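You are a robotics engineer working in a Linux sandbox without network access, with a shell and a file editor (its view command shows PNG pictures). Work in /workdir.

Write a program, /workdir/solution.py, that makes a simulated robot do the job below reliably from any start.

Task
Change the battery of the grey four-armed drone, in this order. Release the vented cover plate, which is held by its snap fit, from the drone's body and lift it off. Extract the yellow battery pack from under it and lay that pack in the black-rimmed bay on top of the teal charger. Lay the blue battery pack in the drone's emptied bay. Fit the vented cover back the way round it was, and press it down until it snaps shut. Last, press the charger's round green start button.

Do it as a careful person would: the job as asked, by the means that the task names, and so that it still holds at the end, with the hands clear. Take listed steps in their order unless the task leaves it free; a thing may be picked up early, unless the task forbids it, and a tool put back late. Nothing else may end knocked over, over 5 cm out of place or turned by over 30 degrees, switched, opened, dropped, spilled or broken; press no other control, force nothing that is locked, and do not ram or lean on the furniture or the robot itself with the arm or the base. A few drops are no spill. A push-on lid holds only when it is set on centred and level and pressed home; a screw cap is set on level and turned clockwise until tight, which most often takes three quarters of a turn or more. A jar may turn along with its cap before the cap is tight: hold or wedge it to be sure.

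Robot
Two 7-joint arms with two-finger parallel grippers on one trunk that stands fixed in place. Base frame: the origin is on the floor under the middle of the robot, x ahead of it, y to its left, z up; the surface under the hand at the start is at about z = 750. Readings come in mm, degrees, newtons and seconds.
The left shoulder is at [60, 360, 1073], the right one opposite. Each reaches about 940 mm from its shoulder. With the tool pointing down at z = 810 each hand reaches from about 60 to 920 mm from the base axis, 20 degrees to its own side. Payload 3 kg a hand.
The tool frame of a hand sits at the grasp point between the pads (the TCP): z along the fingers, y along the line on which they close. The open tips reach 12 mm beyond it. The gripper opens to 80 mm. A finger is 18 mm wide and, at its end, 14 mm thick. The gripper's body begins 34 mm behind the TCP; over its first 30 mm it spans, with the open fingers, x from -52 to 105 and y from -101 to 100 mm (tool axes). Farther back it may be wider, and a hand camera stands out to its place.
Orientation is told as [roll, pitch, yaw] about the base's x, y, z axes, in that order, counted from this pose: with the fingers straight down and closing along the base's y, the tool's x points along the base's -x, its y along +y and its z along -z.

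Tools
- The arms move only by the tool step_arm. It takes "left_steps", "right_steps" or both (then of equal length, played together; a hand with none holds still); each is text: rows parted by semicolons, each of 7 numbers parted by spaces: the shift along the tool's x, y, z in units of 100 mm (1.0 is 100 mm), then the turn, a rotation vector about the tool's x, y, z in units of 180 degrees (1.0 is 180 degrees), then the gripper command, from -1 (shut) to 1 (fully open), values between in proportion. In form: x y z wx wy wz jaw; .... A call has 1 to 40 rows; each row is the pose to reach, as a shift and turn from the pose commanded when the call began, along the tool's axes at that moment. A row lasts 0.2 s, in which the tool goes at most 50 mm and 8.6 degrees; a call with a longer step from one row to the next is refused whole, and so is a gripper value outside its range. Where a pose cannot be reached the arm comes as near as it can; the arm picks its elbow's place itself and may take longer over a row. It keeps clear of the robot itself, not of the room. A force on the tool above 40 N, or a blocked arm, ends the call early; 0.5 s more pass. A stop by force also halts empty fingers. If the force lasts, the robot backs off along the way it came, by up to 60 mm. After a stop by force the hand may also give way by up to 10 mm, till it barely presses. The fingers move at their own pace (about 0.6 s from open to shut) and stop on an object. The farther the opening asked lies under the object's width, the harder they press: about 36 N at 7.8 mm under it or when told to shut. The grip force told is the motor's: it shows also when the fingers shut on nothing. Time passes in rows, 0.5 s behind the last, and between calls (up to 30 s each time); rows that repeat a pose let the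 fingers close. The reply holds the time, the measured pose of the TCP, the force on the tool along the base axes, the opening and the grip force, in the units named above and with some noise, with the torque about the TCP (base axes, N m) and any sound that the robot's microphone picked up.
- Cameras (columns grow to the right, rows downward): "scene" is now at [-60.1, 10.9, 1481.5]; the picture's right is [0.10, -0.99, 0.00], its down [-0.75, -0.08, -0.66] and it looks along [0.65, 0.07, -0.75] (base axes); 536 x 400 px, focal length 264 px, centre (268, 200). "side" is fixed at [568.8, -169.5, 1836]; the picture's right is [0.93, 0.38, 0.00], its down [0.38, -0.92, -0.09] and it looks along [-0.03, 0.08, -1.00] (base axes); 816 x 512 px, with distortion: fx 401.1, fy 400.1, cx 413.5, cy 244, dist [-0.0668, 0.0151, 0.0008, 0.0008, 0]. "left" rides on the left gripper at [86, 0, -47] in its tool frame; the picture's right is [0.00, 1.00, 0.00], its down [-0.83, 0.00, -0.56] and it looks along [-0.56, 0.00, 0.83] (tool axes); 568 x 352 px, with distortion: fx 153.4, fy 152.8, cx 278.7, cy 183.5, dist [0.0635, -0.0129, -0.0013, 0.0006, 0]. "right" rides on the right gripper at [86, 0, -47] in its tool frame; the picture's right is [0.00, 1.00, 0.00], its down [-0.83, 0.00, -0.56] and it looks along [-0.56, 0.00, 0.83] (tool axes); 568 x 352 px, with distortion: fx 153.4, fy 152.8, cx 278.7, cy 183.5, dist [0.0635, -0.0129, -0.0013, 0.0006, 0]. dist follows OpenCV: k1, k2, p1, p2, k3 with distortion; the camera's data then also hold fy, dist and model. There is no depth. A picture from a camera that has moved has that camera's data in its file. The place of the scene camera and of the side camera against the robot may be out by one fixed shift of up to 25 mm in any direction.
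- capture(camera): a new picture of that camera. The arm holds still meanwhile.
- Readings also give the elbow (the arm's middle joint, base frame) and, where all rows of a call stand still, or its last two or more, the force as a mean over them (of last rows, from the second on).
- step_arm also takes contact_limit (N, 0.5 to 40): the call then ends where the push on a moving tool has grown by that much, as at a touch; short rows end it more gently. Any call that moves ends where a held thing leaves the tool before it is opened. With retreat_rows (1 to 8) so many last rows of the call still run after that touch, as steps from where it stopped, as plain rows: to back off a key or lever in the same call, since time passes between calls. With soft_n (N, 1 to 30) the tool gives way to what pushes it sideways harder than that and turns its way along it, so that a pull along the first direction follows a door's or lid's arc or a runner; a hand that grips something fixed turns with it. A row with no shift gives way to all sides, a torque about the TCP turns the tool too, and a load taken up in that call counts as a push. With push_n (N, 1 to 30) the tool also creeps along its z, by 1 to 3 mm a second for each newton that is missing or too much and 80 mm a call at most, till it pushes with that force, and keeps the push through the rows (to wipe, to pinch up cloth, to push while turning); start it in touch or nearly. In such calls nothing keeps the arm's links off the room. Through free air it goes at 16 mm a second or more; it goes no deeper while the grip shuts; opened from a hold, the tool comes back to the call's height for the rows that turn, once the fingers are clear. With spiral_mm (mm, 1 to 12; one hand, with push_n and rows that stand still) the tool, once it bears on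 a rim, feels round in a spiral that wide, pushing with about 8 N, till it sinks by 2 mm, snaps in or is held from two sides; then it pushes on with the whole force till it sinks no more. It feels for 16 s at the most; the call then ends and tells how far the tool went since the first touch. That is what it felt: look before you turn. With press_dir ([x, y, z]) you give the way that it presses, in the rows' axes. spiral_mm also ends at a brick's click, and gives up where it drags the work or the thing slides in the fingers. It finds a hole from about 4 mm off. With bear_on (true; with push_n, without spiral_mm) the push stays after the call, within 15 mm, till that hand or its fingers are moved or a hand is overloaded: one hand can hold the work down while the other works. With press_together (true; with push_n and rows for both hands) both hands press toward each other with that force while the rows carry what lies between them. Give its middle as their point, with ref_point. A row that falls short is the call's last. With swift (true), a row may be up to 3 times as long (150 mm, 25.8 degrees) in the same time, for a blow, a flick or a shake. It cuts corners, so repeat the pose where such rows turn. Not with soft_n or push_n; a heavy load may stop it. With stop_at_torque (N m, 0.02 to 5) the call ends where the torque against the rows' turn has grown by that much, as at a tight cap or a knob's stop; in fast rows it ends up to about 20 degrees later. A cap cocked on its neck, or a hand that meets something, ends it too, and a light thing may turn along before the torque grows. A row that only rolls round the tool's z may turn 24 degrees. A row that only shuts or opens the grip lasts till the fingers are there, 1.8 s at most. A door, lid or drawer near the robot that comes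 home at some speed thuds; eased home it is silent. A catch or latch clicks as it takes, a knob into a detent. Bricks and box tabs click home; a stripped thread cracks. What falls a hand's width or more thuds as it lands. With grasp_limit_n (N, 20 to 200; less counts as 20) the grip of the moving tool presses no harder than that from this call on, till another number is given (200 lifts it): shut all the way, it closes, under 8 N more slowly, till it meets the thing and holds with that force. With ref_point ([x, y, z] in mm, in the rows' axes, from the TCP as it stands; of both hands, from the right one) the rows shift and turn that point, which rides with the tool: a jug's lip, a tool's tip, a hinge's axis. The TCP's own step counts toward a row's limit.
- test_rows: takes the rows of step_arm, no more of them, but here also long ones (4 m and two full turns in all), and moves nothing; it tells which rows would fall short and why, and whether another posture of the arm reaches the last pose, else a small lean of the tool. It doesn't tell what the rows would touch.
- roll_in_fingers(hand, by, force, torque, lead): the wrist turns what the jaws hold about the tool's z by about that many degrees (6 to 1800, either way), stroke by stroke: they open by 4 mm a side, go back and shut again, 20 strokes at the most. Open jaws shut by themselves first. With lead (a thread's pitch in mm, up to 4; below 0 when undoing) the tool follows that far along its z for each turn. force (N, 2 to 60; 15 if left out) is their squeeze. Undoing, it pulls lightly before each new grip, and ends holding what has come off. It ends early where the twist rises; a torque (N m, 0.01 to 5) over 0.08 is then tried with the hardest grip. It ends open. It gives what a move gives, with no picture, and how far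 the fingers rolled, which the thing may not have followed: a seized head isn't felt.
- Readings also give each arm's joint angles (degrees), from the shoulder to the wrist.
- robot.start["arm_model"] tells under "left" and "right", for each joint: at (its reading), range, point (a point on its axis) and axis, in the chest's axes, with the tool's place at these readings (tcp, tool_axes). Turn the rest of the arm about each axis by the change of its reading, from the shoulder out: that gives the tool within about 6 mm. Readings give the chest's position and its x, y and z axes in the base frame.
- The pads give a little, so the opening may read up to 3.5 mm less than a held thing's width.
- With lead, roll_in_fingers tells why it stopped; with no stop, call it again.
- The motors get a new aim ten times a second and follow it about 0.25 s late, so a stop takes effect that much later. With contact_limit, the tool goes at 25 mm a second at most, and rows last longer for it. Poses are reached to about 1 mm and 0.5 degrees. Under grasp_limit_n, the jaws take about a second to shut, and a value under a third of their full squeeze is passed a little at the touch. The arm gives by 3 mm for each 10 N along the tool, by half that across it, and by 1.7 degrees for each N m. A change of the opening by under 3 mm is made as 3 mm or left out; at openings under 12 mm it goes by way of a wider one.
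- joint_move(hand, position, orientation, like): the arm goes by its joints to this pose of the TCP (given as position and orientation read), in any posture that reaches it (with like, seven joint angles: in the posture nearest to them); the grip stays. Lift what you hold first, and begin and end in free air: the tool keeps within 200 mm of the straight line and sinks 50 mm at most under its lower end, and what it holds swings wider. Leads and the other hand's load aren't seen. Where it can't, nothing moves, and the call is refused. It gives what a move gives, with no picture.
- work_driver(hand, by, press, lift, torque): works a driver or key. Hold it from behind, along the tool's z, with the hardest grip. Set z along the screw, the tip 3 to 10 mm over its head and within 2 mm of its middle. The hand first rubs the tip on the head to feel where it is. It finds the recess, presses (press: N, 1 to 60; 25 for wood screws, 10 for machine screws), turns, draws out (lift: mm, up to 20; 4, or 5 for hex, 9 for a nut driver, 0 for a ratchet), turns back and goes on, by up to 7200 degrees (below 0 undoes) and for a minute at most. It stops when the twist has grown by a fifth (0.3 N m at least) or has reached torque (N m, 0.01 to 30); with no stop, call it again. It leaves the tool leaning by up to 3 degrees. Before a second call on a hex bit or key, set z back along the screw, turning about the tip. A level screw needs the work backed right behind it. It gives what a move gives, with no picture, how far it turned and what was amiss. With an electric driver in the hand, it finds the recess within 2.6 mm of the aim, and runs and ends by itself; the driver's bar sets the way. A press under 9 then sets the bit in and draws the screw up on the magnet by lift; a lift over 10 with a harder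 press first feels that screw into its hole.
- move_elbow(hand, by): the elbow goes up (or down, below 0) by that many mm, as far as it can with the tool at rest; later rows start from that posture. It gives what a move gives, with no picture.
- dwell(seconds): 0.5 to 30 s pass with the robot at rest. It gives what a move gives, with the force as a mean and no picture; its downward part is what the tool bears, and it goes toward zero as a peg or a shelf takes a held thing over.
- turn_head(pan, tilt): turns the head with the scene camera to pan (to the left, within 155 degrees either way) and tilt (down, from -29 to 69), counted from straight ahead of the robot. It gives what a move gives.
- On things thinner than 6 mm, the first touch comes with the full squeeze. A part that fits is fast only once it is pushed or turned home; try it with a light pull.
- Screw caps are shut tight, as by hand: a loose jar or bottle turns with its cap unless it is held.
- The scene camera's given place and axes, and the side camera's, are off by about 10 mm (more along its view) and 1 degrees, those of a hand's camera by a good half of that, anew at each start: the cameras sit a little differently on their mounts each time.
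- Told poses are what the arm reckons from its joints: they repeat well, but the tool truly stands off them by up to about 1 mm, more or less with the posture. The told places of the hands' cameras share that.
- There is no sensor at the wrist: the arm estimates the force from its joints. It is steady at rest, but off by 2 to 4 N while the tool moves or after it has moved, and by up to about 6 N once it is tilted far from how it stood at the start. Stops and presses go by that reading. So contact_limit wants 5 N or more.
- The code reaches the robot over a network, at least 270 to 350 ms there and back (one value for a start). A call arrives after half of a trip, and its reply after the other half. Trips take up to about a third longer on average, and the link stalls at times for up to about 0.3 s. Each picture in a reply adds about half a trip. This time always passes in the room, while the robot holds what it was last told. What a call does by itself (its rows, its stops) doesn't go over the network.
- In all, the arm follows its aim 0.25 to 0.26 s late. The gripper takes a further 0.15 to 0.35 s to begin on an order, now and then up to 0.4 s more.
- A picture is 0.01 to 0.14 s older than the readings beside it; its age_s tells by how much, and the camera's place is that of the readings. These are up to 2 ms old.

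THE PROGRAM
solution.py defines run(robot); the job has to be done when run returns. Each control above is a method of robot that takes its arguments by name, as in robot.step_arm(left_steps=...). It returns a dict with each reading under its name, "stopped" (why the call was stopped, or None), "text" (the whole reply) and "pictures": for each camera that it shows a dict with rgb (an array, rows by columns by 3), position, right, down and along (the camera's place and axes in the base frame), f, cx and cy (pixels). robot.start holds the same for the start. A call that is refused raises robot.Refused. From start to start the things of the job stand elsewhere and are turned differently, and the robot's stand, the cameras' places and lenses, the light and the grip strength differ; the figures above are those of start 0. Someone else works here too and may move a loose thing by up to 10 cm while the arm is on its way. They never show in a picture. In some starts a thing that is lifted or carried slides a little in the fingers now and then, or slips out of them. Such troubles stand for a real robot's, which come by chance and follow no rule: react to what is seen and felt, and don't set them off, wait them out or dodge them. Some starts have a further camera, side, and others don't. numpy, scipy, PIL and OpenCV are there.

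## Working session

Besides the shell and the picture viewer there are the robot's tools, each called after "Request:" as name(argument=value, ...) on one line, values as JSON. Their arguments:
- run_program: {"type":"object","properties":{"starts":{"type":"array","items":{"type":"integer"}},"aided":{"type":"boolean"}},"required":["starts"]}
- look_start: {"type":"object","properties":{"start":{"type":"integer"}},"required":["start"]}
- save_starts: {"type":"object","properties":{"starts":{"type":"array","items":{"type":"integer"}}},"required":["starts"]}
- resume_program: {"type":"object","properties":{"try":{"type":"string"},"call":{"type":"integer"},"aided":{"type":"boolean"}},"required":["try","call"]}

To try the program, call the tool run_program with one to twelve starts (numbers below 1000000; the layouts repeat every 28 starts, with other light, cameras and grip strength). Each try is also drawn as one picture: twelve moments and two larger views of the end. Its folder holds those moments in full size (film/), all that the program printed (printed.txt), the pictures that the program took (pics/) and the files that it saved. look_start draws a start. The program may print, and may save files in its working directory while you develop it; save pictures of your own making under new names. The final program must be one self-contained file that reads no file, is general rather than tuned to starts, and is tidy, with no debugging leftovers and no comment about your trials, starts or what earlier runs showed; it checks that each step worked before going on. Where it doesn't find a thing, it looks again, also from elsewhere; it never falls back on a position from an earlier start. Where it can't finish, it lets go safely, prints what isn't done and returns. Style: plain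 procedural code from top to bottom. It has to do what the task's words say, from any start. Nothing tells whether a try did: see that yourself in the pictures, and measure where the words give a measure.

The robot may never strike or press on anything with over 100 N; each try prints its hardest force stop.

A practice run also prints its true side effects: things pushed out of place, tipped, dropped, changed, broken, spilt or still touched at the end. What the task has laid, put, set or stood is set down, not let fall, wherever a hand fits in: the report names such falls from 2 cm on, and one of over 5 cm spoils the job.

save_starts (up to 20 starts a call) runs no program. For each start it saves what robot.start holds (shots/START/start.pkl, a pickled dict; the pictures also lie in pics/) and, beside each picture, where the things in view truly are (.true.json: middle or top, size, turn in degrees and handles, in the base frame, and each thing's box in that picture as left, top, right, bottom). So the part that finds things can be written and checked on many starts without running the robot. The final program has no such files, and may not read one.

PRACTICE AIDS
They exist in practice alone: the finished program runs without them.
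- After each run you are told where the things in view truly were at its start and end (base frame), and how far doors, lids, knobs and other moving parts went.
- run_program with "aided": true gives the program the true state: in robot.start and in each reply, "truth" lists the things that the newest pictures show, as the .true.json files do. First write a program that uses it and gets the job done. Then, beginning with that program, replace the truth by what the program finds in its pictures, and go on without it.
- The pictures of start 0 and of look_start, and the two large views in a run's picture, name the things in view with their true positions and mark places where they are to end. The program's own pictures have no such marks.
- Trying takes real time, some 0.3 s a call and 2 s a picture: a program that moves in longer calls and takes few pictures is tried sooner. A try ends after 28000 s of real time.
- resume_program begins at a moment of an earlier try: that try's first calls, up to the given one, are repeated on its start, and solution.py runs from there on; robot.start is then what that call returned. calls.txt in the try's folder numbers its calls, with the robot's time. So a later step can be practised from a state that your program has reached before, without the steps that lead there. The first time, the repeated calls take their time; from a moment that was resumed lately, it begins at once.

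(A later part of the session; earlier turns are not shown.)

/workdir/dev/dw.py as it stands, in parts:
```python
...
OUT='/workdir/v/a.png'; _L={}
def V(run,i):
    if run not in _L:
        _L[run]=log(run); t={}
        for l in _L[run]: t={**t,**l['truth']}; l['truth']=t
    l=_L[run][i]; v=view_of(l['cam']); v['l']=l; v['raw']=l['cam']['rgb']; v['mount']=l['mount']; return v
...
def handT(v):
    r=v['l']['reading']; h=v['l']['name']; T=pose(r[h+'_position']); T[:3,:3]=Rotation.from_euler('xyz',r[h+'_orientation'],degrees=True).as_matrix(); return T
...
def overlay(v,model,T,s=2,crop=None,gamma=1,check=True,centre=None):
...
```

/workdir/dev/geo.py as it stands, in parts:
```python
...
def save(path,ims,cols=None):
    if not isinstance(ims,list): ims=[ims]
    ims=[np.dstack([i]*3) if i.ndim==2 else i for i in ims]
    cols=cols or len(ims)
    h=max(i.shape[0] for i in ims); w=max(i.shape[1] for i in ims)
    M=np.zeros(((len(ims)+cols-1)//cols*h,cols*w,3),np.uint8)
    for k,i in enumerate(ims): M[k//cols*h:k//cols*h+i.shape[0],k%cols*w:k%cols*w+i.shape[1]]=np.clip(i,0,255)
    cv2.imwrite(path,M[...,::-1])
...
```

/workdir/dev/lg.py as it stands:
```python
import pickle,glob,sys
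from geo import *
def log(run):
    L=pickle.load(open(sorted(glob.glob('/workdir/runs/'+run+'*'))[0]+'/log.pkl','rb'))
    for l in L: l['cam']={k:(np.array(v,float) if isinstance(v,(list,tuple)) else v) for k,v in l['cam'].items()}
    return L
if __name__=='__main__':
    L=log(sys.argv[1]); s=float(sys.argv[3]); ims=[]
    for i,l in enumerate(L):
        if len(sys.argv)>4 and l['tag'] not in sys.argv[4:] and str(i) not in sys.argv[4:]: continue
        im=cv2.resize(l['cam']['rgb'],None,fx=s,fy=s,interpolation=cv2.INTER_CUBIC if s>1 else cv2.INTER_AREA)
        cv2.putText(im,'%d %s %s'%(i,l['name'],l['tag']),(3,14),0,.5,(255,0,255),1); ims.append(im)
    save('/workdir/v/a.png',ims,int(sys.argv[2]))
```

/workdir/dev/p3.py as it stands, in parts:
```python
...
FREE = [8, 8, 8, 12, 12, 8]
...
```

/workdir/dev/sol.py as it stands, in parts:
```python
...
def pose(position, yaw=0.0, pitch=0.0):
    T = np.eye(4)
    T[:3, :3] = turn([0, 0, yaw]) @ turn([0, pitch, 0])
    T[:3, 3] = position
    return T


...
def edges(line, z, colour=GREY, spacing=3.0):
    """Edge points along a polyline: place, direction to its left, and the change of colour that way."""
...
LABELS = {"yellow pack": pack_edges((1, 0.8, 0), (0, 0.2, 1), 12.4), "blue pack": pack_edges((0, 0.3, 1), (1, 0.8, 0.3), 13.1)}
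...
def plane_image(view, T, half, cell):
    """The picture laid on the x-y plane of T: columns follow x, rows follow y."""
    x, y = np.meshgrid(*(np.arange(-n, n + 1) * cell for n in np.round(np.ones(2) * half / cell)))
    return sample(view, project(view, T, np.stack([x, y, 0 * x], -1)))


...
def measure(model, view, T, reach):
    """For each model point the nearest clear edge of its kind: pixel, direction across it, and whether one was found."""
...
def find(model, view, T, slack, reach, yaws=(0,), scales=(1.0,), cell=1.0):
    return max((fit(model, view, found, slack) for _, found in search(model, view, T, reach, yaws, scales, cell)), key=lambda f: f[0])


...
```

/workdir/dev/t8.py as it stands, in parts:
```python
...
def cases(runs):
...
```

```bash
cd /workdir/dev; cat dbg.py; cat c.py; cat dw.py; cat res.py; ls ../runs | tail -12
```

```text
# ==== DEBUG
import pickle, time
np.set_printoptions(precision=1, suppress=True, linewidth=220)
NOTES=[]; LOG=[]; TRUTH={}; SNAP={}; COUNT=[0]
def _six(T): return np.r_[T[:3,3],Rotation.from_matrix(T[:3,:3]).as_euler('xyz',degrees=True)]
def _fmt(x):
    if isinstance(x,np.ndarray) and x.shape==(4,4): return str(_six(x))
    if isinstance(x,tuple): return ' '.join(_fmt(y) for y in x)
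    if isinstance(x,float): return '%.2f'%x
    if isinstance(x,dict) or callable(x) or (isinstance(x,np.ndarray) and x.ndim>1): return ''
    return str(x)
def _wrap(name):
    f=globals()[name]
    def g(*a,**k):
        t=time.time(); r=f(*a,**k); NOTES.append('    %s(%s) -> %s  %.1fs'%(name,_fmt(tuple(x for x in a if isinstance(x,str))),_fmt(r),time.time()-t)); return r
    globals()[name]=g
for _n in ('spot','recognise','study_drone','cover_in_hand','pack_in_hand'): _wrap(_n)
class _Robot:
    def __init__(s,r): s.r=r; s.Refused=r.Refused; s.start=r.start
    def __getattr__(s,n):
        f=getattr(s.r,n)
        def g(**k):
            COUNT[0]+=1
            try: r=f(**k)
            except s.r.Refused as e: NOTES.append('%d REFUSED %s %s'%(COUNT[0],n,str(e)[:200])); raise
            TRUTH.update({x['name']:x for x in r.get('truth',[])})
            if n=='capture':
                c=k['camera']; LOG.append(dict(tag=str(COUNT[0]),name=c,cam=r['pictures'][c],truth=dict(TRUTH),mount=state['mount'][c],reading={a:b for a,b in state['reading'].items() if a not in('pictures','truth')}))
                NOTES.append('%d capture %s #%d '%(COUNT[0],c,len(LOG)-1)+' '.join('%s%s %s t%s'%(x['name'][:7],x.get('centre',x.get('top')),x.get('yaw'),x.get('tilt')) for x in r.get('truth',[]) if 'pack' in x['name'] or 'cover' in x['name'] or 'drone battery' in x['name']).replace('.0',''))
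            elif n=='test_rows':
                if 'every row' not in r['text']: NOTES.append('%d test %s'%(COUNT[0],r['text'][:160]))
            else:
                h=k.get('hand') or ('left' if 'left_steps' in k else 'right')
                NOTES.append('%d %.0fs %s %s %s %s F%s o%.1f j%s %s %s'%(COUNT[0],r['t'],n[:5],h,r[h+'_position'],r[h+'_orientation'],r[h+'_force'],r[h+'_opening'],[int(j) for j in r[h+'_joint angles']],r.get('heard') or '',(r['stopped'] or '')[:70]+(' SHORT' if 'out of reach' in r['text'] else '')))
            return r
        return g
def _step(words,f):
    def g():
        SNAP[COUNT[0]]=pickle.dumps({k:v for k,v in state.items() if k not in('robot','reading')}); NOTES.append('== %s @%d'%(words,COUNT[0]))
        try: f()
        except Setback as e: NOTES.append('!! %s'%e); raise
    return words,g
STEPS=[_step(*s) for s in STEPS]
_run=run
def run(robot):
    try: _run(_Robot(robot))
    finally:
        open('notes.txt','w').write('\n'.join(NOTES)); pickle.dump(LOG,open('log.pkl','wb')); pickle.dump(SNAP,open('snap.pkl','wb'))
"""c.py run start from [count]: compact notes"""
import sys,re
L=open('/workdir/runs/%s_start%s/notes.txt'%tuple(sys.argv[1:3])).read().split('\n')
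i=next(k for k,l in enumerate(L) if re.search(sys.argv[3],l)); n=int(sys.argv[4]) if len(sys.argv)>4 else 40
J='j' in sys.argv[5:]; last={}
for l in L[i:i+n]:
    m=re.match(r'(\d+) (\d+)s (\w+) (\w)\w+ (\[.*?\]) (\[.*?\]) F(\[.*?\]) o(\S+) j(\[.*?\]) (.*)',l)
    if m:
        p,o,F=(eval(m.group(k)) for k in (5,6,7))
        print(m.group(1),m.group(4).upper()+('' if m.group(3)=='step_' else ' '+m.group(3)),'%.0f %.0f %.1f|%.0f %.0f %.0f'%(*p,*o),'F%.0f,%.0f,%.0f'%tuple(F) if max(map(abs,F))>3.5 else '','o'+m.group(8),m.group(9).replace(' ','') if J else '',re.sub(r'stopped in row \d+ \(\w+ hand\): the ','',m.group(10))[:28].strip())
    elif ' capture ' in l:
        head=' '.join(l.split()[:4]).replace('capture ',''); out=''
        for nm,v in re.findall(r'(yellow|blue ba|vented|drone b) ?(\[.*?\] \S+ t\S+)',l):
            if last.get(nm)!=v: out+=' '+nm[0]+v.replace(' ','',2).replace('None','')
            last[nm]=v
        print(head+out)
    else: print(re.sub(r'\s+',' ',l).replace('hand would fall short','').replace('recognise','')[:150 if 'test' in l else 90])
from sol import *
from lg import log
from geo import save
import pickle,glob,sys
np.set_printoptions(precision=2,suppress=True,linewidth=200)
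OUT='/workdir/v/a.png'; _L={}
def V(run,i):
    if run not in _L:
        _L[run]=log(run); t={}
        for l in _L[run]: t={**t,**l['truth']}; l['truth']=t
    l=_L[run][i]; v=view_of(l['cam']); v['l']=l; v['raw']=l['cam']['rgb']; v['mount']=l['mount']; return v
def N(run): V(run,0); return len(_L[run])
def handT(v):
    r=v['l']['reading']; h=v['l']['name']; T=pose(r[h+'_position']); T[:3,:3]=Rotation.from_euler('xyz',r[h+'_orientation'],degrees=True).as_matrix(); return T
def six(E): return np.r_[E[:3,3],Rotation.from_matrix(E[:3,:3]).as_rotvec(degrees=True)]
def overlay(v,model,T,s=2,crop=None,gamma=1,check=True,centre=None):
    im=cv2.resize((255*(v['raw']/255.)**gamma).astype(np.uint8),None,fx=s,fy=s,interpolation=cv2.INTER_CUBIC)
    if model is not None:
        P=project(v,T,model[:,:3]); px,ac,f=measure(model,v,T,1); ok=f&(abs(((P-px)*ac).sum(1))<1)
        for p,o in zip(P,ok): cv2.circle(im,tuple(((p+.5)*s-.5).round().astype(int)),1,(0,255,0) if o or not check else (255,0,0),-1)
    if crop:
        c=(project(v,T,np.zeros((1,3)))[0] if centre is None else np.array(centre))*s; im=cv2.getRectSubPix(im,crop,tuple(map(float,c)))
    return im
"""res.py run call [exp.py]: builds a solution that resumes with the state saved at that step"""
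import pickle,glob,sys,base64,os
S=pickle.load(open(glob.glob('/workdir/runs/'+sys.argv[1])[0]+'/snap.pkl','rb')); print(sorted(S))
call=int(sys.argv[2])
notes=open('/workdir/runs/'+sys.argv[1]+'/notes.txt').read().split('\n')
words=[l[3:].rsplit(' @',1)[0] for l in notes if l.startswith('== ') and l.endswith('@%d'%call)][-1]
src='''
_SAVED=pickle.loads(__import__('base64').b64decode(%r)); COUNT[0]=%d; _WORDS=%r
def tr(tag):
    r=state['robot'].capture(camera='left'); t={x['name']:x for x in r.get('truth',[])}; R=state['reading']
    print(tag,'L',R['left_position'][2],R['left_force'],R['left_opening'],'R',R['right_position'][2],R['right_force'],R['right_opening'],state['sounds'],(R['stopped'] or '')[:16],'|',*[(t[n]['tilt'],t[n]['foot_top_z']) for n in ('drone frame','vented cover') if n in t])
def experiment():
    work(STEPS[[w for w,_ in STEPS].index(_WORDS):])
def _run(robot):
    state.update(_SAVED,robot=robot,reading=robot.start); experiment()
'''%(base64.b64encode(S[call]),call,words)
open('/workdir/dev/_res.py','w').write(src)
os.system('/workdir/dev/build.sh dbg.py _res.py '+' '.join(sys.argv[3:]))
026_start14
026_start15
026_start17
026_start3
027_start3
028_start3
029_start17
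029_start18
029_start19
029_start20
029_start21
029_start3
```

```bash
cd /workdir/dev; python3 c.py 029 17 "== lay the blue" 45 j; echo; python3 c.py 029 18 "== lay the blue" 40 j
```

```text
== lay the blue pack in the drone @90
91 R 411 -307 853.4|0 0 90  o44.2 [-50,-7,63,163,20,21,-95] 
92 scene #18 y[812,-345,790] -90 t0 b[293,-195,760] -27 t0 d[363,169,753] -102 t v[383,393,804] -91 t0
 spot(blue pack) -> [ 274. -182. 770. 0. 0. -30.] 1.8s
95 R 411 -307 857.0|0 0 90  o44.2 [-48,-9,62,163,22,22,-97] 
96 R joint 274 -182 857.0|2 -1 150  o44.2 [74,11,-39,145,-163,-28,51] 
97 R 274 -183 832.5|3 -1 150  o44.2 [74,16,-40,145,-155,-26,41] 
98 right #19
 (blue pack) -> 1.47 [ 292.4 -195.9 769. -0. -0. -26.1] 1.2s
99 R 292 -196 798.5|2 -1 154  o44.2 [59,21,-31,145,-148,-21,25] 
100 right #20
 (blue pack) -> 1.44 [ 292.2 -196. 769. -0. -0. -26.7] 0.2s
101 R 292 -196 793.1|2 -1 153  o44.2 [57,22,-30,145,-147,-20,24] 
102 R 292 -196 791.7|2 -1 153  o44.2 [57,22,-30,145,-146,-20,23] 
103 R 292 -196 770.1|1 -0 154  o44.2 [51,24,-24,145,-143,-16,19] 
104 R 292 -196 770.3|1 -1 154  o25.4 [51,24,-25,145,-143,-16,19] 
105 R 292 -196 832.3|1 -1 154  o25.4 [69,16,-40,145,-154,-25,33] 
106 test right : row 4, 5 (row 4: joint 5, 6 at its end (1 is at the shoulder); short by 32.0 mm and 5.0 degrees; another posture of the arm reaches
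108 R 292 -196 856.6|1 -1 154  o25.4 [78,13,-48,145,-159,-28,37] 
109 REFUSED joint_move it found no way there; nothing moved
110 REFUSED joint_move it found no way there; nothing moved
!! the right arm finds no way there
== lay the blue pack in the drone @110
111 test right : row 3, 4, 5 (row 3: joint 5, 6 at its end (1 is at the shoulder); short by 11.0 mm and 2.0 degrees; another posture of the arm reac
113 REFUSED joint_move it found no way there; nothing moved
114 REFUSED joint_move it found no way there; nothing moved
!! the right arm finds no way there
== lay the blue pack in the drone @114
115 test right : row 3, 4, 5 (row 3: joint 5, 6 at its end (1 is at the shoulder); short by 11.0 mm and 2.0 degrees; another posture of the arm reac
117 REFUSED joint_move it found no way there; nothing moved
118 REFUSED joint_move it found no way there; nothing moved
!! the right arm finds no way there
== lay the blue pack in the drone @118
119 test right : row 3, 4, 5 (row 3: joint 5, 6 at its end (1 is at the shoulder); short by 11.0 mm and 2.0 degrees; another posture of the arm reac
121 REFUSED joint_move it found no way there; nothing moved
122 REFUSED joint_move it found no way there; nothing moved
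!! the right arm finds no way there
== lay the blue pack in the drone @122
123 test right : row 3, 4, 5 (row 3: joint 5, 6 at its end (1 is at the shoulder); short by 11.0 mm and 2.0 degrees; another posture of the arm reac
125 REFUSED joint_move it found no way there; nothing moved
126 REFUSED joint_move it found no way there; nothing moved
!! the right arm finds no way there
== lay the blue pack in the drone @126
127 test right : row 3, 4, 5 (row 3: joint 5, 6 at its end (1 is at the shoulder); short by 11.0 mm and 2.0 degrees; another posture of the arm reac
129 REFUSED joint_move it found no way there; nothing moved

== lay the blue pack in the drone @83
84 R 411 -306 852.7|0 0 90  o44.3 [-54,-9,69,163,22,21,-96] 
85 scene #17 y[812,-344,790] -90 t0 b[300,-201,760] -48 t0 d[363,169,753] -102 t v[384,394,803] -90 t0
 spot(blue pack) -> [ 288. -212. 770. 0. 0. -50.] 2.0s
88 R 411 -306 856.9|0 0 90  o44.3 [-52,-10,67,163,24,22,-98] 
89 R joint 288 -212 857.6|3 -0 130  o44.3 [70,11,-42,146,-164,-29,64] 
90 R 288 -212 832.5|3 -0 130  o44.3 [68,16,-41,146,-155,-26,55] 
91 right #18
 (blue pack) -> 1.13 [ 301.4 -200.7 770.3 -0. 0. 132.4] 1.8s
94 R 288 -212 856.9|3 -0 130  o44.3 [74,12,-46,146,-161,-29,61] 
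95 R joint 301 -201 858.0|1 -0 132  o44.3 [67,-18,-44,173,-33,24,-76] 
96 R 301 -201 831.6|1 -0 133  o44.3 [72,-9,-48,173,-28,15,-80] 
97 right #19
 (blue pack) -> 1.35 [ 299.5 -202.7 770.3 -0. 0. -47.3] 1.3s
99 right #20
 (blue pack) -> 1.32 [ 299.6 -202.7 770.3 -0. 0. -47.3] 0.3s
100 R 301 -202 808.1|2 -0 133  o44.3 [109,-2,-80,173,-13,8,-90] SHORT
!! the right arm can't reach that far
== lay the blue pack in the drone @100
101 R 301 -202 808.1|2 -0 133  o44.3 [109,-1,-80,173,-13,8,-90] 
102 R 300 -202 830.9|2 -0 133  o44.3 [85,-12,-64,172,-39,18,-72] 
104 right #21
 (blue pack) -> 1.35 [ 299.7 -202.8 770.3 -0. -0. -47.4] 0.5s
105 R 300 -203 806.9|2 -0 133  o44.3 [118,-2,-89,173,-15,8,-88] SHORT
106 right #22
 (blue pack) -> 1.36 [ 300. -201.9 770.3 -0. -0. -47. ] 0.4s
107 R 299 -202 806.1|2 -0 133  o44.3 [128,-2,-100,173,-14,7,-89] SHORT
!! the right arm can't reach that far
== lay the blue pack in the drone @107
108 R 299 -202 806.1|2 -0 133  o44.3 [128,-2,-99,173,-14,7,-89] 
109 R 299 -202 807.1|2 -0 133  o44.3 [121,-2,-93,173,-16,8,-88] SHORT
110 scene #23
 spot(blue pack) -> [ 286. -210. 770. 0. 0. -50.] 2.0s
111 R 300 -202 832.1|2 -0 133  o44.3 [82,-12,-61,172,-37,18,-74] 
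114 R 300 -202 856.6|2 -0 133  o44.3 [76,-21,-56,172,-41,27,-71] 
115 R joint 286 -209 857.2|3 -0 130  o44.3 [72,12,-43,146,-162,-29,63] 
116 R 285 -211 832.1|4 -0 130  o44.3 [66,16,-39,146,-156,-26,56] 
117 right #24
 (blue pack) -> 1.06 [ 301.2 -200.6 770.3 -0. -0. 132.7] 13.5s
120 R 286 -210 857.2|3 -1 130  o44.3 [77,13,-50,146,-159,-29,59] 
```

```bash
cd /workdir/dev; python3 c.py 029 20 "== lay the blue" 50 j
```

```text
== lay the blue pack in the drone @89
90 R 410 -353 854.1|0 -0 90  o44.0 [-55,-9,62,164,23,21,-105] 
91 scene #18 y[812,-394,790] -90 t0 b[367,-95,760] 122 t0 d[364,119,753] -102 t v[384,345,804] -91 t0
 spot(blue pack) -> [388. -86. 770. 0. 0. 120.] 1.5s
93 R 389 -86 830.0|0 0 120  o44.0 [-21,18,54,148,-36,25,-53] 
94 right #19
 (blue pack) -> 1.03 [365.5 -94.9 769.9 -0. 0. -57.8] 13.6s
96 R 366 -95 832.0|-0 0 122  o44.0 [-24,14,58,153,-35,22,-56] 
97 right #20
 (blue pack) -> 1.01 [364.6 -95.3 769.9 0. -0. -58.4] 14.3s
98 R 365 -94 799.5|0 -0 122  o44.0 [-14,20,45,151,-46,20,-47] 
99 right #21 b[335,-190,760] 121 t0
 (blue pack) -> 1.20 [ 333.1 -189. 769.9 -0. 0. 121.1] 2.2s
!! the blue pack isn't where it was a moment ago
== lay the blue pack in the drone @99
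100 R 365 -95 799.6|0 -0 122  o44.0 [-14,20,45,151,-46,20,-47] 
101 R 364 -96 832.4|0 -0 122  o44.0 [-25,14,59,153,-33,22,-56] 
103 right #22
 (blue pack) -> 1.36 [ 333.4 -188.7 769.9 -0. 0. 121.6] 1.9s
105 R 334 -188 831.6|-0 0 122  o44.0 [-77,9,100,167,-34,16,-65] 
106 right #23
 (blue pack) -> 1.04 [ 332.6 -189.3 769.9 -0. -0. -58.8] 12.8s
108 right #24
 (blue pack) -> 1.06 [ 332.7 -189.4 769.9 -0. -0. -58.8] 9.7s
109 R 333 -190 799.1|0 -0 121  o44.0 [-27,10,46,165,-46,10,-56] 
110 right #25
 (blue pack) -> 1.17 [ 333.7 -189. 769.9 -0. 0. 121.2] 2.0s
!! the blue pack isn't where it was a moment ago
== lay the blue pack in the drone @110
111 R 333 -190 799.3|0 0 121  o44.0 [-27,10,46,165,-46,10,-56] 
112 R 333 -190 832.0|0 0 121  o44.0 [-83,8,106,168,-29,15,-68] 
114 right #26
 (blue pack) -> 1.03 [ 332.6 -189.8 769.9 0. 0. -58.7] 12.3s
115 R 332 -190 799.8|0 0 122  o44.0 [-34,12,52,164,-51,12,-52] 
116 right #27
 (blue pack) -> 1.25 [ 333.7 -189. 769.9 -0. 0. 121.3] 1.7s
!! the blue pack isn't where it was a moment ago
== lay the blue pack in the drone @116
117 R 332 -190 799.8|0 0 121  o44.0 [-34,12,52,164,-51,12,-52] 
118 R 332 -190 831.7|0 0 121  o44.0 [-79,9,101,168,-33,16,-66] 
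120 right #28
 (blue pack) -> 1.06 [ 332.7 -189.7 769.9 0. 0. -58.7] 9.8s
121 R 332 -190 798.8|-0 -0 121  o44.0 [-29,11,48,165,-50,10,-53] 
122 right #29
 (blue pack) -> 1.21 [ 333.9 -189.1 769.9 -0. 0. 121.2] 1.6s
!! the blue pack isn't where it was a moment ago
== lay the blue pack in the drone @122
123 R 333 -190 798.8|-0 -0 121  o44.0 [-29,11,48,165,-50,10,-54] 
124 R 333 -190 831.3|-0 -0 121  o44.0 [-81,8,104,168,-31,15,-68] 
126 right #30
```

```bash
cd /workdir/dev; cat > u1.py <<'E'
from dw import *
ims=[]
for run,i in (('029_start20',19),('029_start20',21),('029_start20',22),('029_start20',23),('029_start20',25),('029_start18',18),('029_start18',19),('029_start18',24)):
    v=V(run,i); t=[x for n,x in v['l']['truth'].items() if 'blue' in n][0]
    T=pose([*t['centre'][:2],770],t['yaw'])
    a,T1=find(LABELS['blue pack'],v,T,FREE,10,(-6,0,6)); b,T2=find(LABELS['blue pack'],v,T@pose([0,0,0],180),FREE,10,(-6,0,6))
    print(run,i,round(a,2),round(b,2))
    ims.append(np.hstack([overlay(v,None,T1,3,(380,300)),overlay(v,LABELS['blue pack'],T2,3,(380,300))]))
save(OUT,np.vstack([np.hstack(ims[k:k+2]) for k in range(0,8,2)])) if 0 else None
import PIL.Image as I
I.fromarray(np.vstack([np.hstack(ims[k:k+2]) for k in range(0,8,2)])).save(OUT)
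E
python3 u1.py
```

```text
029_start20 19 0.66 0.69
029_start20 21 0.81 0.6
029_start20 22 0.93 0.65
029_start20 23 0.56 0.73
029_start20 25 0.81 0.61
029_start18 18 0.73 0.77
029_start18 19 0.91 0.69
029_start18 24 0.69 0.72
```

View /workdir/v/a.png

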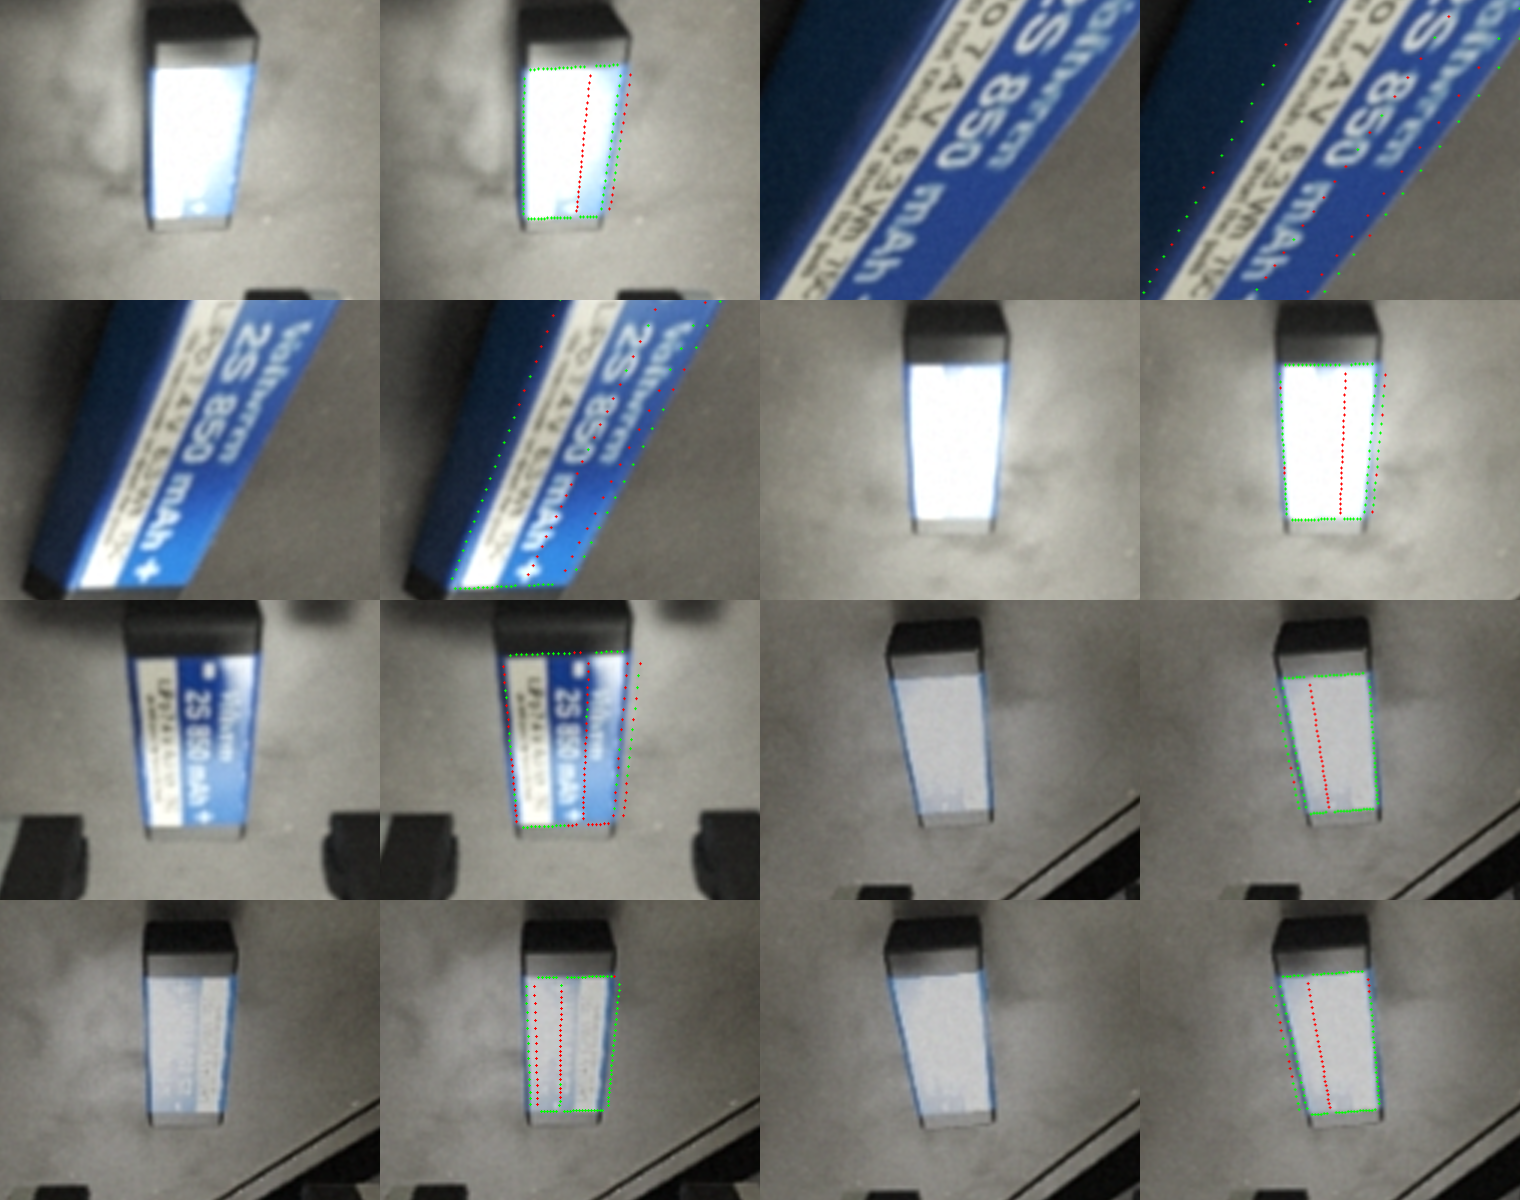

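```bash
cd /workdir/dev; python3 c.py 029 21 "== lay the blue" 75 j | cut -c1-150; cat t8.py
```

```text
== lay the blue pack in the drone @104
105 R 411 -301 853.1|0 0 90  o44.5 [-50,-7,64,163,19,21,-93] 
106 scene #18 y[813,-343,790] -90 t0 b[342,-260,760] -178 t0 d[363,168,753] -102 t v[384,393,806] -91 t1
 spot(blue pack) -> [ 336. -250. 770. 0. 0. 180.] 2.6s
108 R 336 -250 832.2|-0 0 -0  o44.5 [-42,-18,80,170,54,22,-14] 
109 right #19 b[277,-306,760] -177 t0
 (blue pack) -> 1.47 [ 276.1 -304.6 770. -0. -0. -177.4] 1.8s
112 R 336 -250 856.8|-0 0 -0  o44.5 [-32,-27,70,170,55,31,-14] 
113 R joint 276 -305 857.4|-2 8 3  o44.5 [62,11,-52,151,-163,-31,-188] 
114 R 276 -305 833.6|-2 8 2  o44.5 [55,15,-47,151,-156,-27,-196] 
115 right #20
 (blue pack) -> 1.47 [ 276.1 -305.2 770. -0. -0. -177.7] 0.4s
116 R 276 -305 800.4|-2 8 2  o44.5 [46,21,-39,152,-148,-23,-204] 
117 right #21
 (blue pack) -> 1.46 [ 276.3 -305.2 770. -0. -0. -177.7] 0.2s
118 R 277 -306 794.1|-2 9 2  o44.5 [42,22,-37,151,-146,-23,-207] 
119 R 276 -305 794.6|-2 8 2  o44.5 [43,21,-37,152,-147,-22,-207] 
120 R 277 -305 773.2|-2 8 2  o44.5 [32,24,-25,150,-150,-18,-202] 
121 R 277 -305 773.3|-2 8 2  o25.3 [32,24,-25,150,-150,-18,-202] 
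122 R 277 -305 785.1|-2 8 2  o25.3 [35,22,-28,150,-152,-20,-200] 
123 R 394 -274 783.9|-2 8 2  o25.3 [31,33,-22,126,-158,-32,-189] 
124 R 395 -275 773.2|-2 8 2  o25.3 [30,35,-21,125,-157,-31,-190] force on the tool changed b
125 R 395 -275 773.2|-2 8 2  o46.4 [30,35,-21,125,-157,-31,-190] 
126 R 395 -275 773.2|-2 8 2  o46.4 [30,35,-21,125,-157,-31,-190] 
127 R 393 -276 795.0|-2 8 2  o46.4 [28,31,-18,126,-163,-32,-184] SHORT
128 scene #22 b[395,-276,760] -177 t0
 spot(blue pack) -> [ 384. -266. 770. 0. 0. 180.] 1.9s
129 R 393 -276 800.7|-2 7 2  o46.4 [29,29,-18,127,-163,-32,-184] SHORT
130 R 392 -277 804.2|-2 7 2  o46.4 [29,29,-19,127,-164,-32,-184] SHORT
131 R 391 -277 810.3|-2 7 2  o46.4 [30,28,-19,128,-164,-32,-183] SHORT
132 R 390 -277 814.6|-1 6 2  o46.4 [29,26,-19,129,-164,-32,-184] SHORT
!! the blue pack is nowhere to be seen
== lay the blue pack in the drone @132
133 R 390 -277 814.6|-1 6 2  o46.4 [29,26,-19,129,-164,-32,-184] 
134 R 389 -277 821.8|-1 6 2  o46.4 [30,25,-20,130,-164,-32,-183] SHORT
135 scene #23
 spot(blue pack) -> [ 380. -266. 770. 0. 0. 180.] 1.9s
136 R 388 -278 825.4|-1 5 2  o46.4 [31,24,-20,130,-164,-32,-183] SHORT
138 test right : row 1 (row 1: joint 5, 6 at its end (1 is at the shoulder); short by 28.0 mm and 0.0 degrees; another posture of the arm reaches th
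139 R joint 380 -266 857.1|-0 -0 0  o46.4 [15,-7,1,168,0,19,16] 
140 R 379 -266 831.9|0 0 0  o46.4 [16,-1,0,167,1,14,14] 
141 right #24
 (blue pack) -> 1.47 [ 394.1 -275.6 770. -0. -0. -177.8] 0.2s
142 R 395 -276 798.9|0 -0 2  o46.4 [14,7,0,164,0,7,12] 
143 right #25
 (blue pack) -> 1.47 [ 394.1 -275.5 770. -0. -0. -177.7] 0.2s
144 R 394 -275 794.1|0 0 2  o46.4 [14,8,0,164,0,6,12] 
145 R 395 -276 792.9|0 0 2  o46.4 [14,9,0,164,0,6,11] 
146 R 394 -276 770.7|0 0 2  o46.4 [14,14,0,163,0,2,11] 
147 R 394 -276 770.7|0 0 2  o25.3 [14,14,0,163,0,2,11] 
148 R 394 -276 832.1|0 0 2  o25.3 [14,0,0,165,0,14,11] 
150 R 364 0 831.6|-0 0 120  o25.3 [25,15,21,142,-14,23,-59] 
152 R 367 194 844.4|-0 0 78  o25.3 [47,33,14,108,-12,40,-8] 
153 right #26 b[368,196,834] -102 t0
 (drone) -> 1.53 [ 361.9 169. 804.1 -0.1 0.1 -101.8] 0.6s
 pack_in_hand() -> [ 0.5 0.8 0.4 -0.2 0.5 -180. ] 0.3s
154 R 364 168 818.2|-0 0 78  o25.3 [46,33,14,113,-13,35,-9] 
155 right #27 b[364,170,807] -101 t0
 (drone) -> 1.18 [ 361.7 168.8 804.2 -0.1 0.2 -101.8] 0.8s
 pack_in_hand() -> [ 0.5 1.5 0. -0.2 0.5 180. ] 0.4s
156 R 362 168 806.9|-0 0 78  o25.3 [46,34,13,113,-14,34,-8] 
157 R 364 167 806.9|0 1 78  o25.3 [46,34,13,112,-13,34,-9] 
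158 R 364 168 792.4|0 1 78  o25.3 [46,36,13,112,-14,33,-8] force on the tool changed b
159 R 364 168 792.4|0 1 78  o33.3 [46,36,13,112,-14,33,-8] 
160 R 364 168 832.2|0 0 78  o33.3 [45,31,14,113,-13,37,-9] 
162 R 366 193 844.6|0 0 78  o33.3 [46,33,15,108,-12,40,-9] 
163 right #28 b[364,170,763] -101 t0 d[364,168,753] -101 t
 (drone) -> 1.75 [ 363.1 168.2 804.1 -0.1 0.1 -101.1] 0.6s
 (blue pack) -> 1.42 [ 363.3 170.3 773. -0. -0. -101.7] 0.3s
== snap the cover back on @163
165 right #29
 (drone) -> 1.76 [ 363.1 168.3 804.1 -0.1 0.2 -101.1] 0.6s
167 R 433 -153 873.5|-0 -0 100  o33.3 [13,1,15,151,0,26,-71] 
168 L 373 366 831.7|0 0 -101  o69.4 [17,-4,-20,171,-8,13,-96] 
169 L 358 141 832.7|0 0 -100  o69.1 [35,2,1,161,0,16,-63] 
from dw import *
import glob,os
def cases(runs):
  for d in sorted(sum([glob.glob('/workdir/runs/%s*'%r) for r in runs],[])):
    run=os.path.basename(d)
    if not os.path.exists(d+'/log.pkl'): continue
    seen=[]
    for i in range(N(run)):
        v=V(run,i); l=v['l']
        if l['name']!='right' or not l['mount'].any(): continue
        H=handT(v)
        for n,t in (('blue pack','blue battery pack'),('yellow pack','yellow battery pack')):
            x=l['truth'].get(t)
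            if not x or x['tilt']>1 or x['centre'][2] not in (760,763,790): continue
            T=pose(np.add(x['centre'],[0,0,10]),x['yaw'])
            if np.hypot(*(T-H)[:2,3])>70 or H[2,3]-T[2,3]<15 or H[2,3]-T[2,3]>100 or 22<l['reading']['right_opening']<29: continue
            if n=='yellow pack' and T[0,3]<500 and l['reading']['left_opening']>75: continue
            key=(n,round(H[2,3]/15),x['centre'])
            if key in seen: continue
            seen.append(key); yield run,i,n,v,T,H
if __name__=='__main__':
  for run,i,n,v,T,H in cases(sys.argv[1:]):
    a,F=find(LABELS[n],v,T,FREE,10,(-6,0,6))
    b,G=fit(LABELS[n],v,levelled(F),[8,8,15,0.05,0.05,3]); b,G=fit(LABELS[n],v,G,[8,8,15,0.05,0.05,3])
    c,K=fit(LABELS[n],v,T,[5,5,0.05,0.05,0.05,3])
    print(run[:3],run[9:],i,n[0],int(T[2,3]),int(H[2,3]-T[2,3]),'free %.2f dz %.1f p %.1f'%(a,F[2,3]-T[2,3],tilt_of(F)),'flat %.2f dz %.1f'%(b,G[2,3]-T[2,3]),'fixed %.2f'%c,six(seen_from(T,K))[[0,1,5]].round(1))
```

```bash
cd /workdir/dev; grep -n "^==\|^!!" ../runs/029_start3/notes.txt; n=$(grep -n "nowhere" ../runs/029_start3/notes.txt | cut -d: -f1); python3 c.py 029 3 "== lay the blue" 110 j | cut -c1-130 | tail -75
```

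```text
1:== find the charger @0
5:== find the drone @3
27:== release the cover and lift it off @31
47:!! the cover slipped out of the fingers
48:== release the cover and lift it off @51
63:== lay the yellow pack in the charger @65
98:== lay the blue pack in the drone @96
117:!! the blue pack slipped out of the fingers
118:== lay the blue pack in the drone @112
127:!! the blue pack is nowhere to be seen
128:== lay the blue pack in the drone @119
189:== snap the cover back on @172
213:== press the start button @195
233:== draw the hand back @215
123 R 346 -261 816.2|3 -9 -178  o45.8 [36,24,-21,134,-164,-32,0] SHORT
124 R 344 -262 822.2|3 -9 -178  o45.8 [38,23,-22,135,-164,-32,0] SHORT
125 R 343 -262 825.8|2 -8 -178  o45.8 [37,22,-22,136,-164,-32,0] SHORT
126 test right : row 2, 3, 4, 5, 6, 7, 8, 9, 10, 11, 12, 13, 14, 15, 16, 17, 18, 19, 20, 21, 22, 23 (row 2: joint 5, 6 at its end 
127 test right : row 1 (row 1: joint 5, 6 at its end (1 is at the shoulder); short by 28.0 mm and 0.0 degrees; another posture of 
128 R joint 470 -500 939.8|0 -5 10  o45.8 [-16,-8,-2,151,3,32,-32] 
129 right #24
 spot(blue pack) -> None 2.0s
130 scene #25
 spot(blue pack) -> [ 300. -288. 770. 0. 0. 0.] 2.1s
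133 R joint 300 -288 857.0|2 -5 180  o45.8 [57,11,-45,148,-164,-29,-1] 
134 R 300 -288 833.1|2 -6 180  o45.8 [52,16,-41,148,-157,-27,-9] 
135 right #26
 (blue pack) -> 1.38 [ 308.1 -274.2 770. -0. 0. 2.3] 0.4s
136 R 308 -275 799.9|1 -4 -178  o45.8 [44,20,-33,147,-149,-21,-18] 
137 right #27
 (blue pack) -> 1.42 [ 308.1 -274.5 770. -0. -0. 2.3] 0.5s
138 R 308 -274 794.1|1 -4 -178  o45.8 [42,21,-31,147,-148,-20,-20] 
139 R 309 -274 771.4|2 -4 -178  o45.8 [37,24,-27,147,-144,-17,-24] 
140 R 309 -274 771.7|2 -4 -178  o25.2 [37,24,-26,147,-144,-17,-24] 
141 R 308 -274 784.0|2 -4 -178  o25.2 [41,23,-30,147,-146,-19,-21] 
142 R 386 -247 783.7|2 -4 -178  o25.2 [43,32,-32,131,-145,-29,-18] 
143 R 386 -248 771.7|2 -4 -178  o25.2 [42,33,-30,131,-144,-27,-19] force on the tool changed b
144 R 386 -248 771.7|2 -4 -178  o46.2 [42,33,-30,131,-144,-27,-19] 
145 R 386 -248 771.7|2 -4 -178  o46.2 [42,33,-30,131,-144,-27,-19] 
146 R 386 -248 832.3|1 -4 -178  o46.2 [39,24,-25,130,-161,-33,-2] 
148 test right : row 1 (row 1: joint 5, 6 at its end (1 is at the shoulder); short by 20.0 mm and 0.0 degrees; another posture of 
149 R joint 385 -248 857.6|0 0 -178  o46.2 [20,-6,-1,166,0,20,-162] 
150 R 386 -248 831.4|0 0 -178  o46.2 [20,0,-1,165,0,14,-162] 
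151 right #28 b[385,-248,760] 2 t0
 (blue pack) -> 1.28 [ 386. -248. 770. -0. -0. 2.5] 0.3s
152 R 386 -248 799.4|0 0 -177  o46.2 [19,7,0,164,0,7,-163] 
153 right #29
 (blue pack) -> 1.33 [ 386.1 -247.8 770. -0. -0. 2.6] 0.5s
154 R 386 -247 793.2|0 0 -177  o46.2 [19,9,0,164,0,6,-163] 
155 R 386 -248 771.0|-0 -0 -178  o46.2 [18,14,0,163,0,2,-164] 
156 R 386 -248 771.1|-0 -0 -178  o25.2 [18,14,0,163,0,2,-164] 
157 R 386 -248 832.0|-0 -0 -178  o25.2 [17,0,1,165,1,14,-164] 
159 R 366 1 831.9|0 0 120  o24.8 [43,14,5,142,-4,23,-67] 
161 R 372 194 845.2|0 0 78  o24.8 [59,32,1,107,0,39,-16] 
162 right #30 b[372,195,829] -102 t1
 (drone) -> 1.54 [ 364.7 170.3 804. 0.1 -0.1 -101.2] 0.7s
 pack_in_hand() -> [ -0.1 -0.9 -5.1 -0.3 -1.6 -179.7] 0.2s
163 R 364 170 824.2|-0 -1 79  o24.8 [58,31,1,114,-1,32,-17] 
164 right #31 b[364,171,807] -101 t0
 (drone) -> 1.24 [ 364.3 170.3 803.8 0.1 -0. -101.2] 0.7s
 pack_in_hand() -> [ -0.1 -0.5 -5.8 -0.5 -1.5 -179.8] 0.3s
165 R 364 171 812.7|-1 -2 79  o24.8 [60,32,0,114,0,30,-18] 
166 R 364 170 812.3|-0 -1 79  o24.8 [60,32,0,114,0,31,-18] 
167 R 364 171 792.7|-0 -1 79  o24.8 [60,35,0,113,0,30,-18] force on the tool changed b
168 R 364 171 792.9|-1 -1 79  o32.8 [60,35,0,113,0,29,-17] 
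169 R 364 170 831.2|-1 -1 79  o32.8 [60,30,0,114,-1,33,-17] 
171 R 370 195 845.9|0 0 79  o32.8 [60,32,0,107,0,39,-17] 
172 right #32 b[364,172,763] -101 t0 d[363,170,753] -101 t
 (drone) -> 1.78 [ 364.5 170.3 804. 0.1 -0. -101.2] 0.6s
 (blue pack) -> 1.32 [ 365.1 172.2 773. -0. -0. -101.1] 0.3s
== snap the cover back on @172
174 right #33
 (drone) -> 1.78 [ 364.4 170.3 804. 0.1 -0.1 -101.2] 0.6s
176 R 434 -149 872.3|0 -0 100  o32.8 [32,2,-2,151,0,26,-70] 
177 L 374 367 832.1|0 -0 -100  o68.8 [2,-4,-4,171,-1,13,-101] 
178 L 356 142 833.1|0 -0 -100  o64.4 [20,2,15,162,-2,15,-62] 
179 left #34 v[370,171,821] -90 t17
 cover_in_hand() -> [-28.3 7.3 -2.5 -16.5 1.9 -2.2] 4.3s
180 L 351 144 817.9|16 -3 -100  o64.6 [44,10,-19,153,-110,-1,37] 
181 L 351 142 817.5|17 -3 -99  o64.6 [44,10,-19,153,-110,-1,37] 
182 left #35 v[368,170,807] -89 t0
 cover_in_hand() -> [-28.1 7.4 -2.3 -16.6 1.9 -2.2] 2.0s
183 L 351 143 808.3|16 -2 -100  o64.6 [42,12,-17,151,-114,-1,42] force on the tool changed b
184 L 351 143 808.3|16 -2 -100  o79.6 [42,12,-17,151,-114,0,42] 
185 L 350 143 831.7|16 -2 -100  o79.6 [48,5,-24,158,-91,0,16] 
187 L 356 142 836.9|0 -0 -100  o79.6 [40,1,-4,162,0,16,-63] 
188 left #36 v[368,171,797] -89 t0
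 (cover) -> 1.58 [ 363.7 169.7 805.2 0.1 -0.2 -100.9] 0.9s
189 L 356 142 836.8|1 0 -100  o0.0 [40,1,-4,162,0,16,-63] 
```

```bash
cd /workdir/dev; cat > u2.py <<'E'
from dw import *
from t8 import cases
S={"yellow pack":edges([(25, -3.2), (-25, -3.2)], 0, (0,0.2,1), 2),"blue pack":edges([(25, -3.2), (-25, -3.2)], 0, (1,0.8,0.3), 2)}
out=[]
def allcases():
    yield from cases(['025','026','029'])
    for run,i in (('029_start20',19),('029_start20',23),('029_start18',18),('029_start18',19),('029_start18',24)):
        v=V(run,i); t=[x for n,x in v['l']['truth'].items() if 'blue' in n][0]
        yield run,i,'blue pack',v,pose([*t['centre'][:2],770],t['yaw']),handT(v)
for run,i,n,v,T,H in allcases():
    r=[]
    for f in (0,180):
        a,F=find(LABELS[n],v,T@pose([0,0,0],f),FREE,10,(-6,0,6))
        r+=[a,measure(S[n],v,F,1)[2].mean()]
    out.append((n[0],run[:3],run[9:],i,*np.round(r,2)))
A=np.array([o[4:] for o in out])
for c in 'by':
    m=np.array([o[0]==c for o in out]); print(c,m.sum(),np.percentile(A[m],[0,5,25,50,100],axis=0))
for o in out:
    if o[5]<0.8 or o[7]>0.3: print(*o)
E
time python3 u2.py
```

```text
b 75 [[0.56 0.   0.53 0.  ]
 [0.68 0.1  0.58 0.  ]
 [0.85 1.   0.65 0.18]
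 [0.93 1.   0.69 0.44]
 [1.   1.   0.77 1.  ]]
y 55 [[0.85 0.96 0.59 0.  ]
 [0.85 0.99 0.62 0.  ]
 [0.86 1.   0.65 0.  ]
 [0.86 1.   0.65 0.  ]
 [1.   1.   0.71 1.  ]]
y 025 0 11 0.85 0.96 0.66 0.76
b 025 0 21 0.81 1.0 0.57 0.6
b 025 0 30 0.84 1.0 0.61 0.8
y 025 12 11 0.85 0.96 0.71 1.0
b 025 12 21 0.99 1.0 0.68 0.48
b 025 12 24 0.88 1.0 0.6 0.36
b 025 12 25 0.85 1.0 0.53 0.32
b 025 12 26 0.98 1.0 0.73 0.6
b 025 12 27 0.9 1.0 0.58 0.32
b 025 12 28 0.94 1.0 0.7 0.64
b 025 15 18 0.96 1.0 0.72 0.48
b 025 15 23 0.92 1.0 0.58 0.48
b 025 15 24 0.97 1.0 0.74 0.64
b 025 15 25 0.83 1.0 0.65 0.44
b 025 15 26 0.9 1.0 0.71 0.6
b 025 15 27 0.95 1.0 0.69 0.4
y 025 16 11 0.86 1.0 0.67 0.88
b 025 16 17 0.86 0.72 0.73 0.08
b 025 16 18 0.92 1.0 0.69 0.6
b 025 16 19 0.81 0.2 0.77 0.12
b 025 17 19 0.99 1.0 0.73 0.6
b 025 17 20 0.8 0.96 0.58 0.68
b 025 17 22 0.99 1.0 0.72 0.4
b 026 0 20 0.84 1.0 0.73 0.4
b 026 0 23 0.85 1.0 0.66 0.88
b 026 13 19 0.7 0.32 0.65 0.0
b 026 13 25 0.85 1.0 0.58 1.0
b 026 14 22 0.86 1.0 0.58 0.48
b 026 14 27 0.96 1.0 0.69 0.36
y 026 15 13 0.98 1.0 0.68 1.0
b 026 15 18 0.95 1.0 0.69 0.48
b 026 15 22 0.89 1.0 0.6 0.36
b 026 17 25 0.98 1.0 0.69 0.52
b 026 17 26 0.98 1.0 0.77 0.56
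b 026 17 27 1.0 1.0 0.75 0.56
b 026 17 28 0.98 1.0 0.77 0.44
b 026 3 23 1.0 1.0 0.66 0.48
b 026 3 24 1.0 1.0 0.75 0.48
y 029 17 11 0.86 1.0 0.66 0.88
b 029 17 19 1.0 1.0 0.76 0.56
b 029 17 20 0.98 1.0 0.75 0.44
b 029 18 18 0.73 0.2 0.77 0.0
b 029 18 22 0.93 1.0 0.71 0.52
b 029 19 19 1.0 1.0 0.74 0.48
b 029 19 20 1.0 1.0 0.74 0.48
b 029 19 23 0.94 1.0 0.69 0.64
b 029 20 19 0.66 0.0 0.69 0.0
b 029 20 23 0.56 0.04 0.73 0.0
b 029 20 25 0.81 1.0 0.61 0.44
b 029 21 20 1.0 1.0 0.77 0.48
b 029 21 21 1.0 1.0 0.67 0.32
b 029 21 24 1.0 1.0 0.73 0.44
b 029 21 25 1.0 1.0 0.7 0.48
b 029 21 28 0.96 1.0 0.69 0.6
b 029 3 21 0.97 1.0 0.72 0.44
b 029 3 28 0.87 1.0 0.69 0.56
b 029 3 29 0.9 1.0 0.57 0.44
b 029 3 32 0.9 1.0 0.58 0.48
b 029 20 19 0.66 0.0 0.69 0.0
b 029 20 23 0.56 0.04 0.73 0.0
b 029 18 18 0.73 0.2 0.77 0.0
b 029 18 24 0.69 0.12 0.72 0.08
real	0m40.121s
user	0m39.637s
sys	0m0.464s
```

```bash
cd /workdir/dev; cat > u2.py <<'E'
from dw import *
from t8 import cases
C={"yellow pack":2,"blue pack":0}
def con(n,v,T):
    im,ins=plane_image(v,T,(22,9),1); ch=im[...,C[n]]
    a,b=np.percentile(ch[:5],40),np.percentile(ch[-5:],40); m=np.percentile(ch[8:12],25)
    return (a-b)/(max(a,b)+30)
out=[]
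def allcases():
    yield from cases(['025','026','029'])
    for run,i in (('029_start20',19),('029_start20',23),('029_start18',18),('029_start18',19),('029_start18',24)):
        v=V(run,i); t=[x for n,x in v['l']['truth'].items() if 'blue' in n][0]
        yield run,i,'blue pack',v,pose([*t['centre'][:2],770],t['yaw']),handT(v)
for run,i,n,v,T,H in allcases():
    r=[]
    for f in (0,180):
        a,F=find(LABELS[n],v,T@pose([0,0,0],f),FREE,10,(-6,0,6))
        r+=[a,con(n,v,F)]
    out.append((n[0],run[:3],run[9:],i,*np.round(r,2)))
A=np.array([o[4:] for o in out])
for c in 'by':
    m=np.array([o[0]==c for o in out]); print(c,m.sum(),np.percentile(A[m],[0,5,25,50,100],axis=0))
for o in out:
    if o[5]<0.3 or o[7]>-0.3: print(*o)
E
time python3 u2.py
```

```text
b 75 [[ 0.56 -0.03  0.53 -0.72]
 [ 0.68 -0.    0.58 -0.67]
 [ 0.85  0.12  0.65 -0.6 ]
 [ 0.93  0.56  0.69 -0.55]
 [ 1.    0.72  0.77  0.24]]
y 55 [[ 0.85  0.57  0.59 -0.72]
 [ 0.85  0.59  0.62 -0.71]
 [ 0.86  0.62  0.65 -0.69]
 [ 0.86  0.65  0.65 -0.65]
 [ 1.    0.72  0.71  0.59]]
y 025 0 11 0.85 0.61 0.66 0.36
b 025 0 20 0.84 0.0 0.69 0.0
b 025 0 21 0.81 0.1 0.57 -0.09
b 025 0 24 0.85 -0.01 0.67 0.01
y 025 12 11 0.85 0.65 0.71 0.51
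y 025 16 11 0.86 0.67 0.67 0.36
b 025 16 17 0.86 0.0 0.73 0.0
b 025 16 19 0.81 0.0 0.77 -0.0
b 025 17 21 0.85 0.14 0.73 -0.16
b 025 17 22 0.99 0.22 0.72 -0.23
b 026 0 19 0.89 -0.03 0.6 0.03
b 026 0 20 0.84 0.21 0.73 -0.23
b 026 13 19 0.7 0.01 0.65 -0.04
b 026 13 20 0.92 0.1 0.55 -0.09
b 026 13 25 0.85 0.53 0.58 0.24
y 026 15 13 0.98 0.62 0.68 0.59
b 026 17 25 0.98 0.03 0.69 -0.03
y 029 17 11 0.86 0.67 0.66 0.33
b 029 18 18 0.73 0.0 0.77 -0.02
b 029 18 19 0.91 -0.03 0.69 0.03
b 029 18 22 0.93 0.07 0.71 -0.08
b 029 20 19 0.66 0.03 0.69 -0.09
b 029 20 23 0.56 -0.0 0.73 -0.0
b 029 20 25 0.81 0.29 0.61 -0.21
b 029 20 19 0.66 0.03 0.69 -0.09
b 029 20 23 0.56 -0.0 0.73 -0.0
b 029 18 18 0.73 0.0 0.77 -0.02
b 029 18 19 0.91 -0.03 0.69 0.03
b 029 18 24 0.69 0.0 0.72 -0.04
real	0m41.335s
user	0m41.081s
sys	0m0.412s
```

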